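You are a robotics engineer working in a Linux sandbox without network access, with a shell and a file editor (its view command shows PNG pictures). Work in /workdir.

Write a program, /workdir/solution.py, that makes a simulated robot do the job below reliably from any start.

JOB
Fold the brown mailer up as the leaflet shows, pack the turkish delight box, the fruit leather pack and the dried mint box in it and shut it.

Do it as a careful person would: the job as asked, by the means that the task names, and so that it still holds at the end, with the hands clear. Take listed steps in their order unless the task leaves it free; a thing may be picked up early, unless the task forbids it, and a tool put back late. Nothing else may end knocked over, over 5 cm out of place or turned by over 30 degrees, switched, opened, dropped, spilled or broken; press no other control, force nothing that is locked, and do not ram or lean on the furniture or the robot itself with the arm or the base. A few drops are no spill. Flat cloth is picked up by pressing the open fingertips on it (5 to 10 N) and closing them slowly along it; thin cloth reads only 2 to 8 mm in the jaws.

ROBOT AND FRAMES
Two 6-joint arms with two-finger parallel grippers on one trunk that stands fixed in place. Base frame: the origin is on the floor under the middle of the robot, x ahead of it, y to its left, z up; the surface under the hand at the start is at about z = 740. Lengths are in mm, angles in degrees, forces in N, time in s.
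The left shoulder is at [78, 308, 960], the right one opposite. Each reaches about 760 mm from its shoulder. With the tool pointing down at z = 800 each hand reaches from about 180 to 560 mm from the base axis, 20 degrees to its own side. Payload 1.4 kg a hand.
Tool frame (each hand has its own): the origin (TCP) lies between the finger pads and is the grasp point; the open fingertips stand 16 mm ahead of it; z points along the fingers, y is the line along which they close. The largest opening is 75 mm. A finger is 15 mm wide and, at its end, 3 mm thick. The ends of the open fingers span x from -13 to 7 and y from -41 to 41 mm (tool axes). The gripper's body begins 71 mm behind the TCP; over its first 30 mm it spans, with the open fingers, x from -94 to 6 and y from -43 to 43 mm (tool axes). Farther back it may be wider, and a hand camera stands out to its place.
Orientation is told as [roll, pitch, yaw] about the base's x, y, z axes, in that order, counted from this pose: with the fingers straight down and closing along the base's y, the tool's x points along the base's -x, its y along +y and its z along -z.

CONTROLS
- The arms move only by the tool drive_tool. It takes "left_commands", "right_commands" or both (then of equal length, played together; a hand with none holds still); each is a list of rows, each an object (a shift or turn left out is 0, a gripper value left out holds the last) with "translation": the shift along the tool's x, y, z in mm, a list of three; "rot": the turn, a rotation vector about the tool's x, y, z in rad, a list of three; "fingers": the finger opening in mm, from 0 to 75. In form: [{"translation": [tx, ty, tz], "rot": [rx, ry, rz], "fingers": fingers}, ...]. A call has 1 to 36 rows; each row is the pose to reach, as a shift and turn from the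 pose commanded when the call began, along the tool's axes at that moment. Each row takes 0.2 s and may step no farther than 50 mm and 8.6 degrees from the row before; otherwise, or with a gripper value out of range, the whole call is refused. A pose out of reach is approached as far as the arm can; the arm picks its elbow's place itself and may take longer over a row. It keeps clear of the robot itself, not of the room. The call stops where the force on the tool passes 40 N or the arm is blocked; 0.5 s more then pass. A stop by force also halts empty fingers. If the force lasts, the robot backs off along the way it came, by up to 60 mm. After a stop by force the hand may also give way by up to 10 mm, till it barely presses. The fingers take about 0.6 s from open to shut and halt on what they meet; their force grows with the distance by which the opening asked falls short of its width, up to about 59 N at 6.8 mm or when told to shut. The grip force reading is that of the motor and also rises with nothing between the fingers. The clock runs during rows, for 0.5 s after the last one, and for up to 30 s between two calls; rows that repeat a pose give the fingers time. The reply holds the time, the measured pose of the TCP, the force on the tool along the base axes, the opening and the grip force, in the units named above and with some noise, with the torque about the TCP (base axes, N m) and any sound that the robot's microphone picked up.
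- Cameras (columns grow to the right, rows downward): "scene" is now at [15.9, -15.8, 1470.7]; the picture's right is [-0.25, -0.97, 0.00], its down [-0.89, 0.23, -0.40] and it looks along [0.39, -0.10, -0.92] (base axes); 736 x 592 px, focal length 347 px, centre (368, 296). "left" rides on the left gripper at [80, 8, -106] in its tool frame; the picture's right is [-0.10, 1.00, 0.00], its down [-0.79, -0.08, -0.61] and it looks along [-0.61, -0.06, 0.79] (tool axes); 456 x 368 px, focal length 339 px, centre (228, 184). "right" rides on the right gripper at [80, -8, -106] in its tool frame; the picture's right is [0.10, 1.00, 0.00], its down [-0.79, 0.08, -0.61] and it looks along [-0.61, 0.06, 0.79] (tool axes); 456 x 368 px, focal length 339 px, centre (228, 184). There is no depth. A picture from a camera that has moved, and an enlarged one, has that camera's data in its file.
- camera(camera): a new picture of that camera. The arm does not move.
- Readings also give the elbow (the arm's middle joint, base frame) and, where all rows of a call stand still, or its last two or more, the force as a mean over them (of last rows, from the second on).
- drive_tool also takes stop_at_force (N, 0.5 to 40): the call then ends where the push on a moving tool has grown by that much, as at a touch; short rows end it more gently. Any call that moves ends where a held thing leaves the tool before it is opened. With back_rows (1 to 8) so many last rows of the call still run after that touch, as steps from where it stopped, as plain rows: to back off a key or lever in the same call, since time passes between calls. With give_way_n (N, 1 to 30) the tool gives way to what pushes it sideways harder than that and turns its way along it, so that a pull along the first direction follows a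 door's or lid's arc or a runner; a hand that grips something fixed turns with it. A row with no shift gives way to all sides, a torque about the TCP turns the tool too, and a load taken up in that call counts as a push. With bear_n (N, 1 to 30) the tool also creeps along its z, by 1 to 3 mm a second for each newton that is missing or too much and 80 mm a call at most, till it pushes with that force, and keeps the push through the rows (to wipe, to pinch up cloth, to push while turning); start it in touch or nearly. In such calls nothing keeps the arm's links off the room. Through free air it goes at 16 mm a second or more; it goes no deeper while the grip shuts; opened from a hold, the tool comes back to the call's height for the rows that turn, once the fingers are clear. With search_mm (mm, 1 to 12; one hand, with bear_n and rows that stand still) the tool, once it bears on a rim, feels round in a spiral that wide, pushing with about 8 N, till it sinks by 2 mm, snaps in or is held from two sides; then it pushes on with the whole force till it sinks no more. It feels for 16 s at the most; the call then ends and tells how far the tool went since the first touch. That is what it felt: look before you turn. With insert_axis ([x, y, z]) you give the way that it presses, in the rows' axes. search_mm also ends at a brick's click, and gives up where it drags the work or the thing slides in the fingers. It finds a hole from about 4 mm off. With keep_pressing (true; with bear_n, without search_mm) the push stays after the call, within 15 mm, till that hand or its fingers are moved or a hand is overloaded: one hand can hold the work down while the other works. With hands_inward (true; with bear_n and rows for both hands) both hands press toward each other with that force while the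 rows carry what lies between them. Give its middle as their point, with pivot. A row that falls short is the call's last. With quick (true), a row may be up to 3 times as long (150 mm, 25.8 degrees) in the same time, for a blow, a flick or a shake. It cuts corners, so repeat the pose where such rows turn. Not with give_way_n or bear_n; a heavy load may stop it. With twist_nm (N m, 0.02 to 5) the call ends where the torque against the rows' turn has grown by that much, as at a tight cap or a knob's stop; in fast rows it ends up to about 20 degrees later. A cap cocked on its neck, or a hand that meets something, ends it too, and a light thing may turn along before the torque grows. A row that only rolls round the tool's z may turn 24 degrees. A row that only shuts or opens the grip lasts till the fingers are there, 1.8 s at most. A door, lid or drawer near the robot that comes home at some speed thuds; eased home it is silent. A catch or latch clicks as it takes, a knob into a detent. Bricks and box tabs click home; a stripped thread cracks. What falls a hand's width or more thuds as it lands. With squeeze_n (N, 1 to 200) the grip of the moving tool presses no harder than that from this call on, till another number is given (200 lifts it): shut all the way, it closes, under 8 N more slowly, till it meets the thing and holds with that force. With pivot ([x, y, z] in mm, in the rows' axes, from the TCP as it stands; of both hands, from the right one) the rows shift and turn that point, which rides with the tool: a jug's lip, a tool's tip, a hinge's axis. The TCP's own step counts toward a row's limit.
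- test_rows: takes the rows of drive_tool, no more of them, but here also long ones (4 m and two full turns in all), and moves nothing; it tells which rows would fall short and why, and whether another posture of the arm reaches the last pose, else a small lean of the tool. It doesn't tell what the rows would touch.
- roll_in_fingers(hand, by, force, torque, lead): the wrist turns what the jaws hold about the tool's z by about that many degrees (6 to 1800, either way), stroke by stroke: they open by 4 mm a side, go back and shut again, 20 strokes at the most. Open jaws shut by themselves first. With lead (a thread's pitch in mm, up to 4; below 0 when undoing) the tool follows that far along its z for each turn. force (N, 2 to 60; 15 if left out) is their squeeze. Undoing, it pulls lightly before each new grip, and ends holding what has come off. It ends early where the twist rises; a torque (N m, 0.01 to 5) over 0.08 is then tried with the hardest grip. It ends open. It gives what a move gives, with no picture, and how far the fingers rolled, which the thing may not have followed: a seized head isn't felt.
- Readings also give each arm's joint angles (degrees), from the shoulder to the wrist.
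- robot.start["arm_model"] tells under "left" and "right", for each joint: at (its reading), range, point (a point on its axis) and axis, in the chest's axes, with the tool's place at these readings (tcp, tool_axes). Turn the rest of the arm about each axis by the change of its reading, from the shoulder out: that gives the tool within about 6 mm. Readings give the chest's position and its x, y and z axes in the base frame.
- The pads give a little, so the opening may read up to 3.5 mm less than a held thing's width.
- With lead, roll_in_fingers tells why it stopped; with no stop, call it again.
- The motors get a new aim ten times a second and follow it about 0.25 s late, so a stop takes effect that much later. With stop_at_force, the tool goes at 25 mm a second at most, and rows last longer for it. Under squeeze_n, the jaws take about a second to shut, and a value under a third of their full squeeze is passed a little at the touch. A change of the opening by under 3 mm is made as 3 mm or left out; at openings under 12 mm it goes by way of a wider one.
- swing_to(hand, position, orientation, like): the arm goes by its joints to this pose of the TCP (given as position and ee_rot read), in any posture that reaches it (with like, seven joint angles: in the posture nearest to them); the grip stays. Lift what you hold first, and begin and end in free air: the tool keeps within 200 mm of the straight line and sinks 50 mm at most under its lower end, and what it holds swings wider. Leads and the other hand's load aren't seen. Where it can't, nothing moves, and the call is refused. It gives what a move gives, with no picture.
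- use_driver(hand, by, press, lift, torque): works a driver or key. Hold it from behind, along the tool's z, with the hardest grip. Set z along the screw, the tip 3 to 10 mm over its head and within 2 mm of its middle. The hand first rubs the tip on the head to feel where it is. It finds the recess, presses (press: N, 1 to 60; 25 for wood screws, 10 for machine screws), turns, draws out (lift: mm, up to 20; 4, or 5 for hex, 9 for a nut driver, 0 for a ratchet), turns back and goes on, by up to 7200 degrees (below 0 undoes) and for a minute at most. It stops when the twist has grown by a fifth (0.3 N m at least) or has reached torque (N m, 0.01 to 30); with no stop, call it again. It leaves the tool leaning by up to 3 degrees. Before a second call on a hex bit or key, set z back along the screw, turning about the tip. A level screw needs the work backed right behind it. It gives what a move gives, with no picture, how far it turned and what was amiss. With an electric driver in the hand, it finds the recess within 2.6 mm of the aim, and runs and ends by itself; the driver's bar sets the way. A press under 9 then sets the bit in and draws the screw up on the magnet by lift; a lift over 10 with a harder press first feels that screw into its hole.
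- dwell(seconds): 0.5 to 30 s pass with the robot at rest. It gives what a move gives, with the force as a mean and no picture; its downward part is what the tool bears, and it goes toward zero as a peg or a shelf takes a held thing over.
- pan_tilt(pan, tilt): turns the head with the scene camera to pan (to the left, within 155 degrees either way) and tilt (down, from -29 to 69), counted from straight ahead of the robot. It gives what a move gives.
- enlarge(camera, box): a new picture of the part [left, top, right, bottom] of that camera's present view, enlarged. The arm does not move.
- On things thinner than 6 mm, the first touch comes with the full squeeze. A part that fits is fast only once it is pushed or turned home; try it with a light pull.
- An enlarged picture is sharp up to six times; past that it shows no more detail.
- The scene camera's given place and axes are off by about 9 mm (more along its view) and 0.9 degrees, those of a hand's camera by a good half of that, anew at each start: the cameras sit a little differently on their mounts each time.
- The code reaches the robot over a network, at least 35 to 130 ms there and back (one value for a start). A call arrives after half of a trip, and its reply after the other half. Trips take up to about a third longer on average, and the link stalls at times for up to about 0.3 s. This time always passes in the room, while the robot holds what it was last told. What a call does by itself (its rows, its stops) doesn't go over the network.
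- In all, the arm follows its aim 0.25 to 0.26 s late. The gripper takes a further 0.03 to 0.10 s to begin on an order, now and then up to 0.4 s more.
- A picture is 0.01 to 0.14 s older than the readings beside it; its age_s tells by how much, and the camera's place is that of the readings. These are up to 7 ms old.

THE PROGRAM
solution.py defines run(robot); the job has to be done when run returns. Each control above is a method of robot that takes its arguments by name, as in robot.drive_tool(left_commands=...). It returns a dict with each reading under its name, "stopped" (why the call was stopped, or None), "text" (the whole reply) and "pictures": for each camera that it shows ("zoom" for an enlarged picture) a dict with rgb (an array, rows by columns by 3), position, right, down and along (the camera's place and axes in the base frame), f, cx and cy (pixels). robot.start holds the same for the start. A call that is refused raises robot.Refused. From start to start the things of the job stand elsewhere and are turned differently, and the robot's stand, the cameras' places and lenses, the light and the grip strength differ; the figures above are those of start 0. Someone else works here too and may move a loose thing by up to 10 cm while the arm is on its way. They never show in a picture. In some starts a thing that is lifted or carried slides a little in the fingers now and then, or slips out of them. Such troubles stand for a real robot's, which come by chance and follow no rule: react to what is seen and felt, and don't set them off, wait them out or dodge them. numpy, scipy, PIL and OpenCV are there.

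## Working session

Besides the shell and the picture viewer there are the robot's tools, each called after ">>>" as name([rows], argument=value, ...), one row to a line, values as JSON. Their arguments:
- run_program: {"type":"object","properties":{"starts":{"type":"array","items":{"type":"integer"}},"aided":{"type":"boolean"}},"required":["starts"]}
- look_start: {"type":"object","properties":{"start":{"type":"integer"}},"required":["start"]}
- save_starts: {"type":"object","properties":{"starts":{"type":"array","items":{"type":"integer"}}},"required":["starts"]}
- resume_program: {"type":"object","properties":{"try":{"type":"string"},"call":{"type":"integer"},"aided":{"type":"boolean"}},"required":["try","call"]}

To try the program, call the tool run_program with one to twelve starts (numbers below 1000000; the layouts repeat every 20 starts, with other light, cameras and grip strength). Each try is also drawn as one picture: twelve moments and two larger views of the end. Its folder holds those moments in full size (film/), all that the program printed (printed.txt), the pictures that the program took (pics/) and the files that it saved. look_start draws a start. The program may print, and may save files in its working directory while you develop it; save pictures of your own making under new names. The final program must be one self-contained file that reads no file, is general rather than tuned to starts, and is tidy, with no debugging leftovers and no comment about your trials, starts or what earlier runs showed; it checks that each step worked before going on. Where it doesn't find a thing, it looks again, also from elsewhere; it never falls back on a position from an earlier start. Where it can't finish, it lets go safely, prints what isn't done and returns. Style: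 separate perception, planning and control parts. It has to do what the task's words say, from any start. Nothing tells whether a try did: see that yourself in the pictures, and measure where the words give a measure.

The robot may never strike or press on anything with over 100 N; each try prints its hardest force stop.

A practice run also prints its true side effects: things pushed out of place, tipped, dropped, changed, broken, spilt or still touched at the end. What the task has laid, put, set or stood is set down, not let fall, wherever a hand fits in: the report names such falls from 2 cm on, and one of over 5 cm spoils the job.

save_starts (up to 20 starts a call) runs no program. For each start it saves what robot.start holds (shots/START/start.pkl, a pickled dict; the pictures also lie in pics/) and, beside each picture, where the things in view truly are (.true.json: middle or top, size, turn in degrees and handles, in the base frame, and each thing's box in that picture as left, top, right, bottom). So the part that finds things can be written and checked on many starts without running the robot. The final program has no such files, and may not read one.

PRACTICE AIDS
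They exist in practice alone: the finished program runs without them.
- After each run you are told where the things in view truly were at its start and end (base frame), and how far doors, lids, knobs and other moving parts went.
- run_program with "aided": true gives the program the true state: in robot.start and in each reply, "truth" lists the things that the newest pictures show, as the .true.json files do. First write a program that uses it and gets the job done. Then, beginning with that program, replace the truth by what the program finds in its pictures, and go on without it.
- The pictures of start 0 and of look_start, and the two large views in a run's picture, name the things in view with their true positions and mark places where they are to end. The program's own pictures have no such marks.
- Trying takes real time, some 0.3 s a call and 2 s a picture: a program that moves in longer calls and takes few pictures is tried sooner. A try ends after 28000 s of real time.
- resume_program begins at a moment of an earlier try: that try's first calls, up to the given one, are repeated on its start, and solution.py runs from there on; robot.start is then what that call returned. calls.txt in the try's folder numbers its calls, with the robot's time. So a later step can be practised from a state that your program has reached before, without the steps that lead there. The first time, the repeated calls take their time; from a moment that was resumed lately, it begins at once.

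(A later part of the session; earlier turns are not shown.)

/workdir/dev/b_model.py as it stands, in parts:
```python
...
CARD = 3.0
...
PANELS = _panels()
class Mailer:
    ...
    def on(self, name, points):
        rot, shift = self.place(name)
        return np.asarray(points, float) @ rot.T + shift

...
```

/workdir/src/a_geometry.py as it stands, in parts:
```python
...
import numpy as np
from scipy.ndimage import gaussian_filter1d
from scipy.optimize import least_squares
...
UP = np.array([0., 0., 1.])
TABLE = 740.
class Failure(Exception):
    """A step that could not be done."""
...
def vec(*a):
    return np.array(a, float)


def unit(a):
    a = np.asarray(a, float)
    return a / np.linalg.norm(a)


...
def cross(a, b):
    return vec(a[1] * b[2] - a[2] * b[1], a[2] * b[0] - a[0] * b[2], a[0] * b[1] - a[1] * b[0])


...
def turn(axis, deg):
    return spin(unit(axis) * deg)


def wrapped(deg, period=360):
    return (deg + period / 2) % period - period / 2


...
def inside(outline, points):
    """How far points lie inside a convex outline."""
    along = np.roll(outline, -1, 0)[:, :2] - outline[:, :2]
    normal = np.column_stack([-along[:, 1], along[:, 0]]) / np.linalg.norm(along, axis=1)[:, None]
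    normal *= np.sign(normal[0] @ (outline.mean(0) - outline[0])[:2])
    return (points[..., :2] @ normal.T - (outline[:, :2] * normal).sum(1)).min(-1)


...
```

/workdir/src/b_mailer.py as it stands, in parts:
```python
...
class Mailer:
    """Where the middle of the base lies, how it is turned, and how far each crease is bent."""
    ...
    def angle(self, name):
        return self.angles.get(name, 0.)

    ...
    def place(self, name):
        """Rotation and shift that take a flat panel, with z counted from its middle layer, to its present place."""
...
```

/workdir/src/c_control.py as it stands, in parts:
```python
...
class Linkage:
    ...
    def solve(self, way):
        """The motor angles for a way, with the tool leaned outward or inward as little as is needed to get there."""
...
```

```bash
cd /workdir; cat > src/d_perception.py <<'E'


# ================================================================ perception

Item = namedtuple('Item', 'name size tint')             # the tint is counted from that of the table
ITEMS = (Item('turkish delight box', vec(100, 52, 22), vec(.28, -.26)),
         Item('fruit leather pack', vec(85, 48, 18), vec(.38, .58)),
         Item('dried mint box', vec(70, 45, 18), vec(-.35, .15)))
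CELL = 4.
GRID = np.stack(np.meshgrid(np.arange(60, 900, CELL), np.arange(-660, 660, CELL), indexing='ij'), -1)
FINGER_END = vec(4.8, 0, -.3)                           # what a hand camera sees of the fingers, from the tip
FINGER_SPAN = 78.


def block(item, pose, floor=TABLE):
    """The corners of an item that lies at (x, y, yaw)."""
    corners = np.array([(x, y, z) for z in (0, 1) for x, y in ((-.5, -.5), (.5, -.5), (.5, .5), (-.5, .5))]) * item.size
    return corners @ turn(UP, pose[2]).T + (*pose[:2], floor)


def cells(points):
    """Columns and rows in a map of the table."""
    return ((np.asarray(points)[..., :2] - GRID[0, 0]) / CELL)[..., ::-1]


def covered(outlines):
    """A map of the table in which these convex outlines are filled."""
    area = np.zeros(GRID.shape[:2], np.uint8)
    for outline in outlines:
        cv2.fillConvexPoly(area, cv2.convexHull(np.round(cells(outline)).astype(np.int32)), 1)
    return area > 0


def depth_in(area):
    """For each cell of a map, how far it lies inside the area."""
    return cv2.distanceTransform(np.pad(area.astype(np.uint8), 1), cv2.DIST_L2, 5)[1:-1, 1:-1] * CELL


def sample(image, pixels):
    pixels = np.asarray(pixels, np.float32)
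    flat = pixels.reshape(-1, pixels.shape[-2], 2)
    found = cv2.remap(image, flat, None, cv2.INTER_LINEAR, borderMode=cv2.BORDER_REPLICATE)
    return found.reshape(pixels.shape[:-1] + image.shape[2:])


class View:
    """A picture and the camera that took it."""

    def __init__(self, picture):
        self.rgb = np.asarray(picture['rgb'], np.float32)
        self.place = np.array(picture['position'], float)
        self.axes = Rotation.from_matrix(np.column_stack([picture[k] for k in ('right', 'down', 'along')])).as_matrix()
        self.f, self.centre = picture['f'], vec(picture['cx'], picture['cy']) - .5
        self.light = np.log(self.rgb.mean(2) + 12)
        smooth = np.log(cv2.GaussianBlur(self.rgb, (0, 0), 1.5) + 3)
        warmth, greenness = smooth[..., 0] - smooth[..., 2], smooth[..., 1] - (smooth[..., 0] + smooth[..., 2]) / 2
        tan = (warmth > .25) & (np.abs(greenness - .05) < .08) & (self.light > 4.5)
        if not tan.any():
            tan[:] = True
        dark = self.light < np.median(self.light[tan]) - .8
        grey = warmth < np.percentile(warmth[tan], 30) + np.where(dark, .15, -.22)
        tint = -np.diff(np.log(cv2.GaussianBlur(self.rgb, (0, 0), .8) + 8), axis=2)
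        self.tint = tint - np.median(tint[tan & (self.light >= np.median(self.light[tan]))], 0)
        self.robot = cv2.morphologyEx(grey.astype(np.uint8), cv2.MORPH_OPEN, np.ones((5, 5)))
        self.clear = cv2.distanceTransform(np.pad(1 - self.robot, 1), cv2.DIST_L2, 3)[1:-1, 1:-1]

    def moved(self, rot, shift, pivot=np.zeros(3)):
        """The same picture from a camera that is turned about a pivot and then shifted."""
        view = copy.copy(self)
        view.place, view.axes = rot @ (self.place - pivot) + pivot + shift, rot @ self.axes
        return view

    def project(self, points):
        local = (np.asarray(points) - self.place) @ self.axes
        return self.centre + self.f * local[..., :2] / np.maximum(local[..., 2:], 1)

    def ray(self, pixels):
        flat = (np.asarray(pixels, float) - self.centre) / self.f
        return np.concatenate([flat, np.ones_like(flat[..., :1])], -1) @ self.axes.T

    def at_height(self, pixels, z):
        ray = self.ray(pixels)
        return self.place + ray * ((z - self.place[2]) / np.minimum(ray[..., 2:], -1e-3))

    def from_above(self, image):
        """An image of this view's size, laid out as a map of the table."""
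        return sample(image, self.project(np.dstack([GRID, np.full(GRID.shape[:2], TABLE)])))


def find_item(view, item, floor=TABLE):
    """The (x, y, yaw) of an item, from the patch of its colour; None if it is not in view."""
    strength = view.tint @ item.tint / (item.tint @ item.tint)
    stray = np.abs(view.tint @ (item.tint[::-1] * [1, -1])) / (item.tint @ item.tint)
    coloured = ((strength > .5) & (stray < .15 + .2 * strength) & (view.light > 3.7)).astype(np.uint8)
    coloured = cv2.morphologyEx(cv2.morphologyEx(coloured, cv2.MORPH_CLOSE, np.ones((5, 5))), cv2.MORPH_OPEN, np.ones((3, 3)))
    _, labels, stats, _ = cv2.connectedComponentsWithStats(coloured)
    evidence = np.where(coloured, 1., np.where(view.robot, 0., -1.))
    sums = np.pad(evidence.cumsum(1), ((0, 0), (1, 0)))

    def support(pose):
        """Coloured less other pixels within the item's silhouette, and the size of that."""
        hull = cv2.convexHull(view.project(block(item, pose, floor)).astype(np.float32))[:, 0]
        rows = np.arange(max(0, np.ceil(hull[:, 1].min())), min(len(sums) - 1, hull[:, 1].max())).astype(int)
        a, b = hull, np.roll(hull, -1, 0)
        share = (rows[:, None] - a[:, 1]) / (b[:, 1] - a[:, 1] + 1e-6)
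        cuts = np.where((share >= -1e-3) & (share <= 1.001), a[:, 0] + share * (b[:, 0] - a[:, 0]), np.nan)
        ends = np.clip(np.column_stack([np.nanmin(cuts, 1), np.nanmax(cuts, 1)]) + .5, 0, sums.shape[1] - 1.001)
        whole, part = ends.astype(int), ends % 1
        totals = sums[rows[:, None], whole] * (1 - part) + sums[rows[:, None], whole + 1] * part
        return (totals[:, 1] - totals[:, 0]).sum(), cv2.contourArea(hull)
    best, found = .3, None
    for label in 1 + np.argsort(-stats[1:, cv2.CC_STAT_AREA])[:4]:
        patch = view.at_height(np.argwhere(labels == label)[:, ::-1], floor + .7 * item.size[2])[:, :2]
        middle, extent, _ = cv2.minAreaRect(patch.astype(np.float32))
        if not 20 < max(extent) < 1.6 * item.size[0] or not 100 < middle[0] < 850 or abs(middle[1]) > 650:
            continue
        pose = max((vec(*middle, yaw) for yaw in range(0, 180, 15)), key=lambda p: support(p)[0])
        for stride in (8, 8, 4, 4, 2, 2, 1, 1):
            pose = max((pose + stride * vec(*d) for d in itertools.product((0, -1, 1), repeat=3)), key=lambda p: support(p)[0])
        score, area = support(pose)
        if score / area > best:
            best, found = score / area, pose
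    return found


def _rims(spacing=5):
    """Points along the cut edges and creases of the blank: panel, place, direction, outward direction, is a crease."""
    rims = []
    for index, (name, panel) in enumerate(PANELS.items()):
        children = [p for p in PANELS.values() if p.parent == name]
        for a, b in zip(panel.outline, np.roll(panel.outline, -1, 0)):
            out = cross(unit(b - a), UP)
            out *= np.sign(out @ (a - panel.outline.mean(0)))
            count = max(1, int(np.linalg.norm(b - a) / spacing))
            for point in a + np.outer(np.arange(.5, count) / count, b - a):
                if not any(inside(child.outline, point + out) > 0 for child in children):
                    rims.append((index, point, unit(b - a), out, out @ panel.out < -.999))
    return [np.array(column) for column in zip(*rims)]


RIM_PANEL, RIM_POINT, RIM_ALONG, RIM_OUT, RIM_CREASE = _rims()


def find_blank(view):
    """Roughly where the flat blank lies: where the picture brightens outward all along its outline."""
    light = view.from_above(cv2.GaussianBlur(view.light, (0, 0), 1.5))
    slope = np.dstack([cv2.Sobel(light, cv2.CV_32F, 0, 1), cv2.Sobel(light, cv2.CV_32F, 1, 0)]) / 8
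    slope *= ((view.from_above(view.clear) > 4) / (np.linalg.norm(slope, axis=2) + .02))[..., None]
    border = np.all([inside(panel.outline, RIM_POINT + 6 * RIM_OUT) < 0 for panel in PANELS.values()], 0)
    half, best = 80, (-np.inf,)
    slope = np.pad(cv2.GaussianBlur(slope, (0, 0), 1), ((half, half), (half, half), (0, 0)))
    for yaw in np.arange(-270, 90, 2.5):
        rot = turn(UP, yaw)[:2, :2]
        pattern = np.zeros((2 * half + 1, 2 * half + 1, 2), np.float32)
        pattern[tuple(np.round(RIM_POINT[border, :2] @ rot.T / CELL).astype(int).T + half)] = RIM_OUT[border, :2] @ rot.T
        score = cv2.matchTemplate(slope, pattern, cv2.TM_CCORR)
        best = max(best, (score.max(), *GRID[np.unravel_index(score.argmax(), score.shape)], yaw))
    return Mailer(*best[1:])


def find_table(view, known):
    """A map of the even surface round the things whose outlines are known."""
    colour = view.from_above(np.log(cv2.GaussianBlur(view.rgb, (0, 0), 1.2) + 12))
    slope = np.hypot(cv2.Sobel(colour, cv2.CV_32F, 1, 0), cv2.Sobel(colour, cv2.CV_32F, 0, 1)).max(2) / 8
    things = depth_in(~covered(known)) < 14
    even = (slope < .022) & (np.abs(view.from_above(view.tint)).max(2) < .13) & (view.from_above(view.clear) > 0)
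    _, labels = cv2.connectedComponents((depth_in(even & ~things) > 6).astype(np.uint8), connectivity=4)
    beside = labels[(depth_in(~things) < 30) & (labels > 0)]
    area = np.isin(labels, [n for n in np.unique(beside) if np.count_nonzero(labels == n) > 400])
    return binary_fill_holes(depth_in(~area) < 14) | (things & covered([GRID[area]]))


class Outline:
    """The edges of the mailer that a camera would see, and how well the picture bears them out."""

    def __init__(self, view, box):
        places = [box.place(name) for name in PANELS]
        rot = np.array([r for r, _ in places])[RIM_PANEL]
        middle = np.einsum('nij,nj->ni', rot, RIM_POINT) + np.array([s for _, s in places])[RIM_PANEL]
        pixels = view.project(middle)
        along = view.project(middle + np.einsum('nij,nj->ni', rot, RIM_ALONG)) - pixels
        length = np.linalg.norm(along, axis=1) + 1e-9
        normal = along[:, ::-1] * [1, -1] / length[:, None]
        across = ((view.project(middle + np.einsum('nij,nj->ni', rot, RIM_OUT)) - pixels) * normal).sum(1)
        normal *= np.where(across < 0, -1, 1)[:, None]
        face = np.sign(((view.project(middle + rot[:, :, 2]) - pixels) * normal).sum(1))
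        towards = np.sign(((view.place - middle) * rot[:, :, 2]).sum(1))
        scale = view.f / np.linalg.norm(middle - view.place, axis=1)

        def card_depth(px):
            ray, nearest = view.ray(px), np.full(len(px), np.inf)
            for (r, shift), panel in zip(places, PANELS.values()):
                start, way = (view.place - shift) @ r, ray @ r
                depth = -start[2] / np.where(np.abs(way[:, 2]) < 1e-6, 1e-6, way[:, 2])
                nearest = np.where(inside(panel.outline, start + way * depth[:, None]) > 0, np.minimum(nearest, depth), nearest)
            return nearest
        depth = (middle - view.place) @ view.axes[:, 2]
        seen = (card_depth(pixels) > depth - 6) & (length > .35 * scale) & (sample(view.clear, pixels) > 3)
        on_table = np.isinf(card_depth(pixels + normal * 4 * scale[:, None]))
        self.on_table, self.normal, self.scale, self.panel = on_table[seen], normal[seen], scale[seen], RIM_PANEL[seen]
        self.groove = RIM_CREASE[seen] & (np.abs([box.angle(name) for name in PANELS])[self.panel] < 25)
        self.points = RIM_POINT[seen] + np.outer(np.where(on_table, face, towards * RIM_CREASE)[seen] * CARD / 2, UP)

    def pixels(self, view, box):
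        places = [box.place(name) for name in PANELS]
        rot, shift = (np.array(part)[self.panel] for part in zip(*places))
        return view.project(np.einsum('nij,nj->ni', rot, self.points) + shift)

    def strength(self, view, pixels, blur):
        """From 0 to 1 for each edge point, for any number of proposed places of them."""
        light = cv2.GaussianBlur(view.light, (0, 0), blur)
        slope = np.dstack([cv2.Sobel(light, cv2.CV_32F, 1, 0), cv2.Sobel(light, cv2.CV_32F, 0, 1)]) * (blur / 8)
        slope[view.clear < 2 * blur] = 0
        slope = sample(slope, pixels)
        across = (slope * self.normal).sum(-1)
        along = np.abs((slope * self.normal[:, ::-1] * [1, -1]).sum(-1))
        step = np.maximum(np.where(self.on_table, across, np.abs(across)) - along, 0)
        aside = self.normal * (2 * blur + 3 * self.scale[:, None])
        groove = np.minimum(sample(light, pixels + aside), sample(light, pixels - aside)) - sample(light, pixels)
        step = np.where(self.groove, np.maximum(groove, 0) * (slope != 0).any(-1) * .7, step)
        return step / (step + .03)

    def offsets(self, view, pixels, reach):
        """How far along its normal each edge is found in the picture, and how clearly."""
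        steps = np.arange(-reach - 8, reach + 8.1, .5)
        tangent = self.normal[:, ::-1] * [1, -1] * self.scale[:, None]
        line = pixels[:, None] + steps[:, None] * self.normal[:, None]
        profile = np.mean([sample(view.light, line + t * tangent[:, None]) for t in (-2, -1, 0, 1, 2)], 0)
        width = 3.5 * np.median(self.scale)
        step = gaussian_filter1d(profile, 2, order=1) * 4
        groove = gaussian_filter1d(profile, max(2., width), order=2) * width ** 2 * 3
        dark = gaussian_filter1d(profile, 2.5, order=2) * 9
        response = np.where(self.groove[:, None], groove, np.where(self.on_table[:, None], step, np.maximum(np.abs(step), dark)))
        response = np.where((np.abs(steps) <= reach) & (sample(view.clear, line) > 4), response, 0)
        best = (response * (1 - .5 * (steps / reach) ** 2)).argmax(1)
        peak = np.maximum(response[np.arange(len(best)), best], 0)
        return steps[best], peak / (peak + .05) * (np.abs(steps[best]) < reach - .4)


def agreement(view, box):
    """How clearly the picture shows the edges that this state would have, from 0 to about .6."""
    outline = Outline(view, box)
    if np.count_nonzero(~outline.groove) < 25:
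        return 0.
    return outline.strength(view, outline.pixels(view, box), 1.2)[~outline.groove].mean()


def linearised(scene, x, which):
    """The outline for these parameters, its pixels, and their change with each of the named parameters."""
    view, box = scene(x)
    outline = Outline(view, box)
    pixels = outline.pixels(view, box)
    return view, outline, pixels, np.array([(outline.pixels(*scene(x + .1 * np.eye(len(x))[i])) - pixels) / .1 for i in which])


def search(scene, x, spans, blur):
    """The best parameters on a grid round x; scene(x) gives a view and a mailer."""
    which = np.flatnonzero(spans)
    view, outline, pixels, change = linearised(scene, x, which)
    if len(pixels) < 20:
        return x
    speeds = np.sqrt((change ** 2).sum(2).mean(1))
    axes = [np.linspace(-s, s, 2 * int(s * v / (1.3 * blur)) + 3) for s, v in zip(np.asarray(spans)[which], speeds)]
    grid = np.stack(np.meshgrid(*axes), -1).reshape(-1, len(which))
    scores = np.concatenate([outline.strength(view, pixels + np.tensordot(part, change, 1), blur).mean(1)
                             for part in np.array_split(grid, len(grid) // 8000 + 1)])
    best = x.copy()
    best[which] += grid[scores.argmax()]
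    return best


def polish(scene, x, prior, spread, reaches=(9, 6, 4, 3)):
    """Least squares on the edges found near the outline, held to the prior by its spread. Also gives the covariance."""
    x, firmness = x.copy(), np.diag(np.asarray(spread, float) ** -2)
    information = firmness
    for reach in reaches:
        view, outline, pixels, change = linearised(scene, x, range(len(x)))
        if len(pixels) < 10:
            break
        offset, weight = outline.offsets(view, pixels, reach)
        jacobian, move = (change * outline.normal).sum(2).T, np.zeros(len(x))
        for _ in range(5):
            w = weight ** 2 / (1 + ((offset - jacobian @ move) / (reach / 4)) ** 2) ** 2 / 4
            information = jacobian.T @ (w[:, None] * jacobian) + firmness
            move = np.linalg.solve(information, jacobian.T @ (w * offset) + firmness @ (prior - x))
        x += move
    return x, np.linalg.inv(information)


def fingertips(views):
    """The pixels of both finger ends in pictures that one hand's camera took with the fingers wide open."""
    bright = np.max([view.rgb[..., 0] - .5 * view.rgb[..., 2] for view in views], 0)
    ends = []
    for left, right in ((60, 228), (228, 396)):
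        part = cv2.resize(cv2.GaussianBlur(bright[90:240, left:right], (0, 0), .7), None, fx=4, fy=4, interpolation=cv2.INTER_CUBIC)
        dark = part < (np.percentile(part, 4) + np.percentile(part, 50)) / 2
        _, labels, stats, _ = cv2.connectedComponentsWithStats(dark.astype(np.uint8))
        rows, columns = np.nonzero(labels == 1 + stats[1:, cv2.CC_STAT_AREA].argmax())
        top = rows.min() + np.argmax(np.bincount(rows - rows.min()) >= 18)
        ends.append(((columns[(rows >= top) & (rows < top + 8)].mean() - 1.5) / 4 + left, (top - 2) / 4 + 90))
    return np.array(ends)
E
sed -i 's/^from scipy.ndimage import gaussian_filter1d/from scipy.ndimage import binary_fill_holes, gaussian_filter1d/' src/a_geometry.py
cat > dev/load.py <<'E'
import glob,pickle,json,sys,time
for _f in sorted(glob.glob('/workdir/src/*.py')): exec(compile(open(_f).read(),_f,'exec'))
np.set_printoptions(precision=1, suppress=True, linewidth=200)
def tile(ims,cols,size=None,name='/workdir/tmp/a.png'):
    size=size or ims[0].shape[1::-1]
    ims=[cv2.resize(np.ascontiguousarray(i).astype(np.uint8),size,interpolation=cv2.INTER_AREA) for i in ims]; ims+=[ims[0]*0]*(-len(ims)%cols)
    cv2.imwrite(name,np.vstack([np.hstack(ims[i:i+cols]) for i in range(0,len(ims),cols)])[:,:,::-1])
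def draw(view,box):
    im=view.rgb.astype(np.uint8).copy(); im[view.clear==0]//=2; o=Outline(view,box)
    for p,t,g in zip(o.pixels(view,box),o.on_table,o.groove): cv2.circle(im,(int(p[0]*8),int(p[1]*8)),10,(0,0,255) if g else (255,0,0) if t else (0,255,0),-1,cv2.LINE_AA,3)
    return im
def shot(k):
    return pickle.load(open(f'/workdir/shots/{k}/start.pkl','rb')),{t['name']:t for t in json.load(open(f'/workdir/shots/{k}/pics/000_scene.true.json'))['things']}
E
cat > dev/t_survey.py <<'E'
exec(open('/workdir/dev/load.py').read())
ims=[]
for k in sys.argv[1:]:
    st,T=shot(k); t=time.time(); v=View(st['pictures']['scene']); box=find_blank(v); m=T['brown mailer']; e=box.pose-(*m['centre'][:2],m['yaw'])
    known=[box.on(n,p.outline) for n,p in PANELS.items()]; out=[]
    for it in ITEMS:
        p=find_item(v,it); tt=T.get(it.name)
        if p is not None: known.append(v.at_height(v.project(block(it,p)),TABLE))
        out.append('-' if p is None else '?' if tt is None else str(vec(*(p[:2]-tt['centre'][:2]-e[:2]),wrapped(p[2]-tt['yaw'],180)).round()))
    top=find_table(v,known); print(k,e,round(agreement(v,box),2),*out,round(time.time()-t,1))
    im=v.from_above(v.rgb); im[~top]*=vec(.4,.4,.9); ims.append(im[::-1,::-1])
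tile(ims,5)
E
python3 dev/t_survey.py $(seq 0 19)
```

```text
0 [ -5.  -18.    0.5] 0.41 [ 4. -1.  0.] [ 3. -2.  2.] [ 5.  1. -2.] 1.3
1 [-6.  12.   1.5] 0.27 [ 9.  5. -5.] - - 1.3
2 [ 1.  -2.   0.5] 0.37 [22.  6. -2.] - [9. 8. 2.] 1.3
3 [10.   7.  -0.5] 0.22 [ 9. 14. -1.] [ 1.  8. -2.] [8. 7. 0.] 1.4
4 [-12.   -5.   -0.5] 0.38 [5. 3. 1.] - - 1.3
5 [  9.  -17.   -1.5] 0.37 [18.  9.  1.] [15. -1. -2.] [23.  7. -6.] 1.3
6 [  8. -11.   1.] 0.45 [9. 4. 1.] - [7. 0. 3.] 1.3
7 [-6.  -4.  -1.5] 0.47 [ 7.  1. -1.] [ 6. -1.  1.] [7. 4. 0.] 1.3
8 [ 0.  8. -1.] 0.36 [ 4.  3. -1.] - [0. 2. 2.] 1.3
9 [-4.  -7.  -0.5] 0.45 [ 5.  5. -1.] - [ 7.  5. -2.] 1.3
10 [  1.  -13.    1.5] 0.36 [18.  4.  0.] - [11.  3.  7.] 1.3
11 [16.  -5.  -0.5] 0.41 [12.  1.  2.] - [5. 2. 1.] 1.3
12 [-9.  -2.  -0.5] 0.39 [6. 1. 2.] - [ 7.  1. -2.] 1.3
13 [-9. -6.  0.] 0.45 [11.  2.  0.] - [ 5.  5. -1.] 1.2
14 [ -1. -12.   1.] 0.28 [16. 18.  8.] - [ 1. 11. -2.] 1.2
15 [16. 29.  0.] 0.48 [8. 7. 3.] - [-2.  3.  1.] 1.3
16 [-2.   2.  -0.5] 0.38 [ 0. -2. -3.] [-2. -3. -3.] [ 0. -3. -2.] 1.3
17 [ 5.  -2.   0.5] 0.49 [ 9. -5.  3.] - [ 8. -5.  6.] 1.2
18 [ -5.  -12.    0.5] 0.34 [ 5. -4.  1.] - [ 4. -1.  1.] 1.2
19 [-4. -7.  1.] 0.35 [1. 4. 0.] [-1.  2.  0.] [2. 2. 1.] 1.2
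```

View /workdir/tmp/a.png

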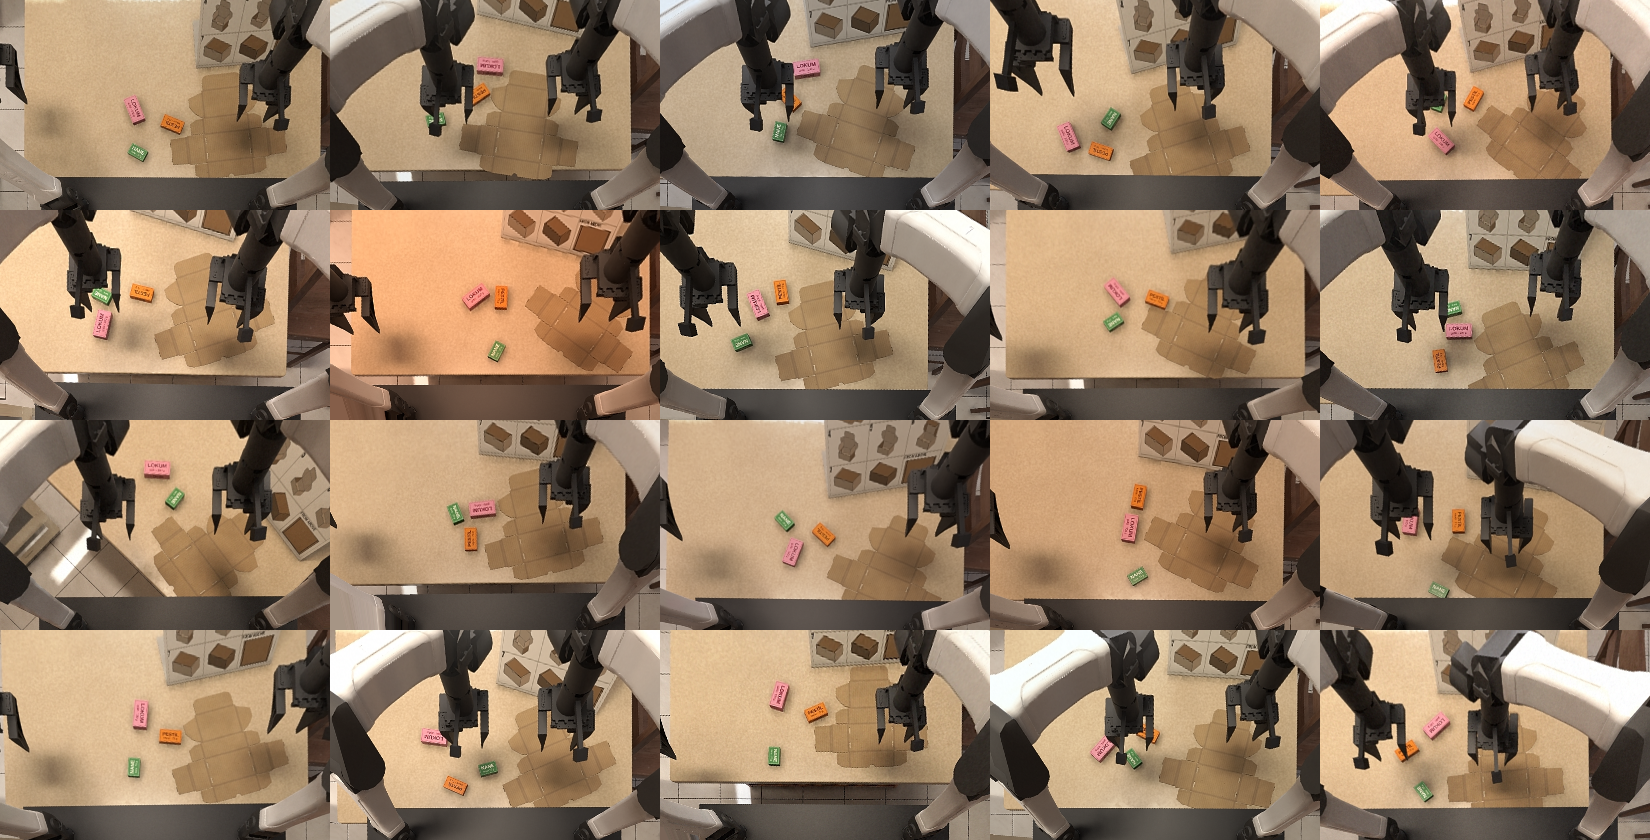

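```bash
cd /workdir; cat > tmp/m.py <<'E'
exec(open('/workdir/dev/load.py').read())
ims=[]
for k in (6,8,13,5):
    st,T=shot(k); v=View(st['pictures']['scene']); im=v.rgb.copy(); raw=v.rgb.copy()
    for it,c in zip(ITEMS,((255,0,255),(255,255,0),(0,255,0))):
        s=v.tint@it.tint/(it.tint@it.tint); st_=np.abs(v.tint@(it.tint[::-1]*[1,-1]))/(it.tint@it.tint)
        im[(s>.5)&(st_<.15+.2*s)&(v.light>3.7)]=c
    b=T['fruit leather pack']['box']; x,y=(b[0]+b[2])//2,(b[1]+b[3])//2
    ims+=[im,cv2.resize(im[y-50:y+50,x-80:x+45],(736,592),interpolation=0),cv2.resize(raw[y-50:y+50,x-80:x+45],(736,592),interpolation=0)]
tile(ims,6,(300,240))
E
python3 tmp/m.py
```

```text
(no output)
```

View /workdir/tmp/a.png

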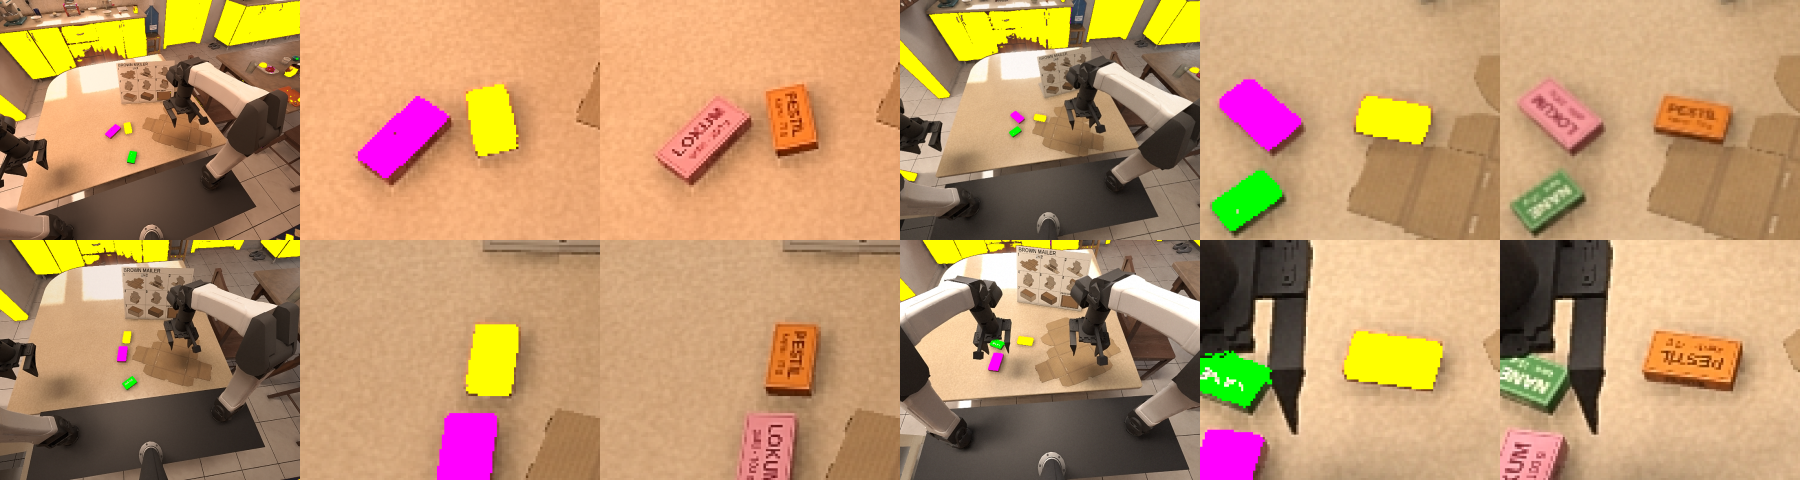

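```bash
cd /workdir; python3 - <<'E'
import re
p='src/d_perception.py'; s=open(p).read()
s=s.replace('''def depth_in(area):
    """For each cell of a map, how far it lies inside the area."""
    return cv2.distanceTransform(np.pad(area.astype(np.uint8), 1), cv2.DIST_L2, 5)[1:-1, 1:-1] * CELL
''','''def distance_to(area):
    """For each cell of a map, how far it lies from the area."""
    return cv2.distanceTransform((~area).astype(np.uint8), cv2.DIST_L2, 5) * CELL
''')
s=s.replace('''    coloured = ((strength > .5) & (stray < .15 + .2 * strength) & (view.light > 3.7)).astype(np.uint8)
    coloured = cv2.morphologyEx(cv2.morphologyEx(coloured, cv2.MORPH_CLOSE, np.ones((5, 5))), cv2.MORPH_OPEN, np.ones((3, 3)))
    _, labels, stats, _ = cv2.connectedComponentsWithStats(coloured)
    evidence = np.where(coloured, 1., np.where(view.robot, 0., -1.))
''','''    sure, likely = (cv2.morphologyEx(((strength > .5) & (stray < limit) & (view.light > 3.5)).astype(np.uint8), cv2.MORPH_CLOSE, np.ones((5, 5)))
                    for limit in (.15 + .2 * strength, .3 + .5 * strength))
    _, labels, stats, _ = cv2.connectedComponentsWithStats(cv2.morphologyEx(sure, cv2.MORPH_OPEN, np.ones((3, 3))))
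    evidence = np.where(likely, 1., np.where(view.robot, 0., -1.))
''')
s=s.replace("for label in 1 + np.argsort(-stats[1:, cv2.CC_STAT_AREA])[:4]:","for label in 1 + np.flatnonzero(stats[1:, cv2.CC_STAT_AREA] > 60):")
s=s.replace('''    things = depth_in(~covered(known)) < 14
''','''    things = distance_to(covered(known)) < 14
''')
s=s.replace('''    _, labels = cv2.connectedComponents((depth_in(even & ~things) > 6).astype(np.uint8), connectivity=4)
    beside = labels[(depth_in(~things) < 30) & (labels > 0)]
''','''    _, labels = cv2.connectedComponents((distance_to(~even | things) > 6).astype(np.uint8), connectivity=4)
    beside = labels[(distance_to(things) < 30) & (labels > 0)]
''')
s=s.replace("binary_fill_holes(depth_in(~area) < 14)","binary_fill_holes(distance_to(area) < 10)")
open(p,'w').write(s)
E
python3 dev/t_survey.py $(seq 0 19)
```

```text
0 [ -5.  -18.    0.5] 0.41 [ 4. -1.  0.] [ 3. -2.  2.] [ 3. -1. -3.] 1.3
1 [-6.  12.   1.5] 0.27 [ 3.  6. -1.] [ 5. -0. -2.] [-1. 10.  0.] 1.3
2 [ 1.  -2.   0.5] 0.37 [12.  4.  0.] - [8. 8. 1.] 1.3
3 [10.   7.  -0.5] 0.22 [ 5. 12.  0.] [ 1.  8. -2.] [6. 6. 0.] 1.3
4 [-12.   -5.   -0.5] 0.38 [-0. -2.  0.] [-1.  1.  2.] - 1.3
5 [  9.  -17.   -1.5] 0.37 [14.  7. -1.] [15. -1. -2.] [19.  4. -3.] 1.3
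6 [  8. -11.   1.] 0.45 [4. 3. 0.] [2. 1. 1.] [5. 0. 2.] 1.3
7 [-6.  -4.  -1.5] 0.47 [ 4.  0. -1.] [ 3. -2.  0.] [5. 3. 0.] 1.3
8 [ 0.  8. -1.] 0.36 [-0.  0. -1.] [-3. -1.  3.] [-2.  1.  3.] 1.3
9 [-4.  -7.  -0.5] 0.45 [1. 5. 0.] [0. 7. 2.] [4. 4. 1.] 1.3
10 [  1.  -13.    1.5] 0.36 [5. 5. 3.] - [8. 3. 4.] 1.3
11 [16.  -5.  -0.5] 0.41 [5. 0. 0.] [ 1. -1.  1.] [3. 1. 0.] 1.2
12 [-9.  -2.  -0.5] 0.39 [ 5. -0.  1.] [ 1. -2. -3.] [ 4. -2. -3.] 1.1
13 [-9. -6.  0.] 0.45 [11.  2.  0.] [8. 0. 0.] [5. 5. 0.] 1.2
14 [ -1. -12.   1.] 0.28 [10. 15.  5.] [7. 8. 1.] [ 1. 11. -1.] 1.1
15 [16. 29.  0.] 0.48 [1. 7. 3.] [-2.  2.  0.] [-5.  3.  1.] 1.3
16 [-2.   2.  -0.5] 0.38 [-2. -2. -3.] [-2. -3. -3.] [ 0. -3. -2.] 1.2
17 [ 5.  -2.   0.5] 0.49 [-0. -8.  3.] [-0. -3. -2.] [ 8. -5.  2.] 1.3
18 [ -5.  -12.    0.5] 0.34 [ 1. -8.  1.] - [ 3. -2.  3.] 1.3
19 [-4. -7.  1.] 0.35 [-1.  3.  1.] [-1.  2.  0.] [1. 2. 1.] 1.3
```

View /workdir/tmp/a.png

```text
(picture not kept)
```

```bash
cd /workdir; python3 - <<'E'
p='src/d_perception.py'; s=open(p).read()
a=s.index('def find_table'); b=s.index('class Outline')
s=s[:a]+'''class Table:
    """The even surface round the things whose outlines are known: where it ends, and where something else stands on it."""

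    def __init__(self, view, known):
        colour = view.from_above(np.log(cv2.GaussianBlur(view.rgb, (0, 0), 1.2) + 12))
        slope = np.hypot(cv2.Sobel(colour, cv2.CV_32F, 1, 0), cv2.Sobel(colour, cv2.CV_32F, 0, 1)).max(2) / 8
        things = distance_to(covered(known)) < 18
        even = (slope < .025) & (np.abs(view.from_above(view.tint)).max(2) < .2) & ~things
        _, labels = cv2.connectedComponents((distance_to(~even) > 6).astype(np.uint8), connectivity=4)
        parts = [labels == n for n in np.unique(labels[distance_to(things) < 30]) if n > 0]
        parts = [(np.percentile(colour[part].mean(1), 70), part) for part in parts if np.count_nonzero(part) > 300]
        if not parts:
            raise Failure('the table is not in view')
        area = np.any([part for light, part in parts if light > max(p[0] for p in parts) - .35], 0)
        self._inside = distance_to(~covered([GRID[area]])) + 6
        other = distance_to((distance_to(area) < 10) | things) > 24
        self._free = distance_to(other & (GRID[..., 0] > 480)) - 24

    def inside(self, points):
        """How far the points lie, at the least, inside the table's edge."""
        return sample(self._inside, cells(points).reshape(-1, 2)).min()

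    def free(self, points):
        """How far the points lie, at the least, from what stands at the back."""
        return sample(self._free, cells(points).reshape(-1, 2)).min()


'''+s[b:]
open(p,'w').write(s)
p='dev/t_survey.py'; s=open(p).read()
s=s.replace("top=find_table(v,known)","tb=Table(v,known)").replace("im[~top]*=vec(.4,.4,.9)","im[tb._inside<=6]*=vec(.4,.4,.9); im[tb._free<0]*=vec(1,.5,.5)")
open(p,'w').write(s)
E
sed -i 's/^from scipy.ndimage import binary_fill_holes, gaussian_filter1d/from scipy.ndimage import gaussian_filter1d/' src/a_geometry.py
python3 dev/t_survey.py $(seq 0 19) >/dev/null
```

```text
(no output)
```

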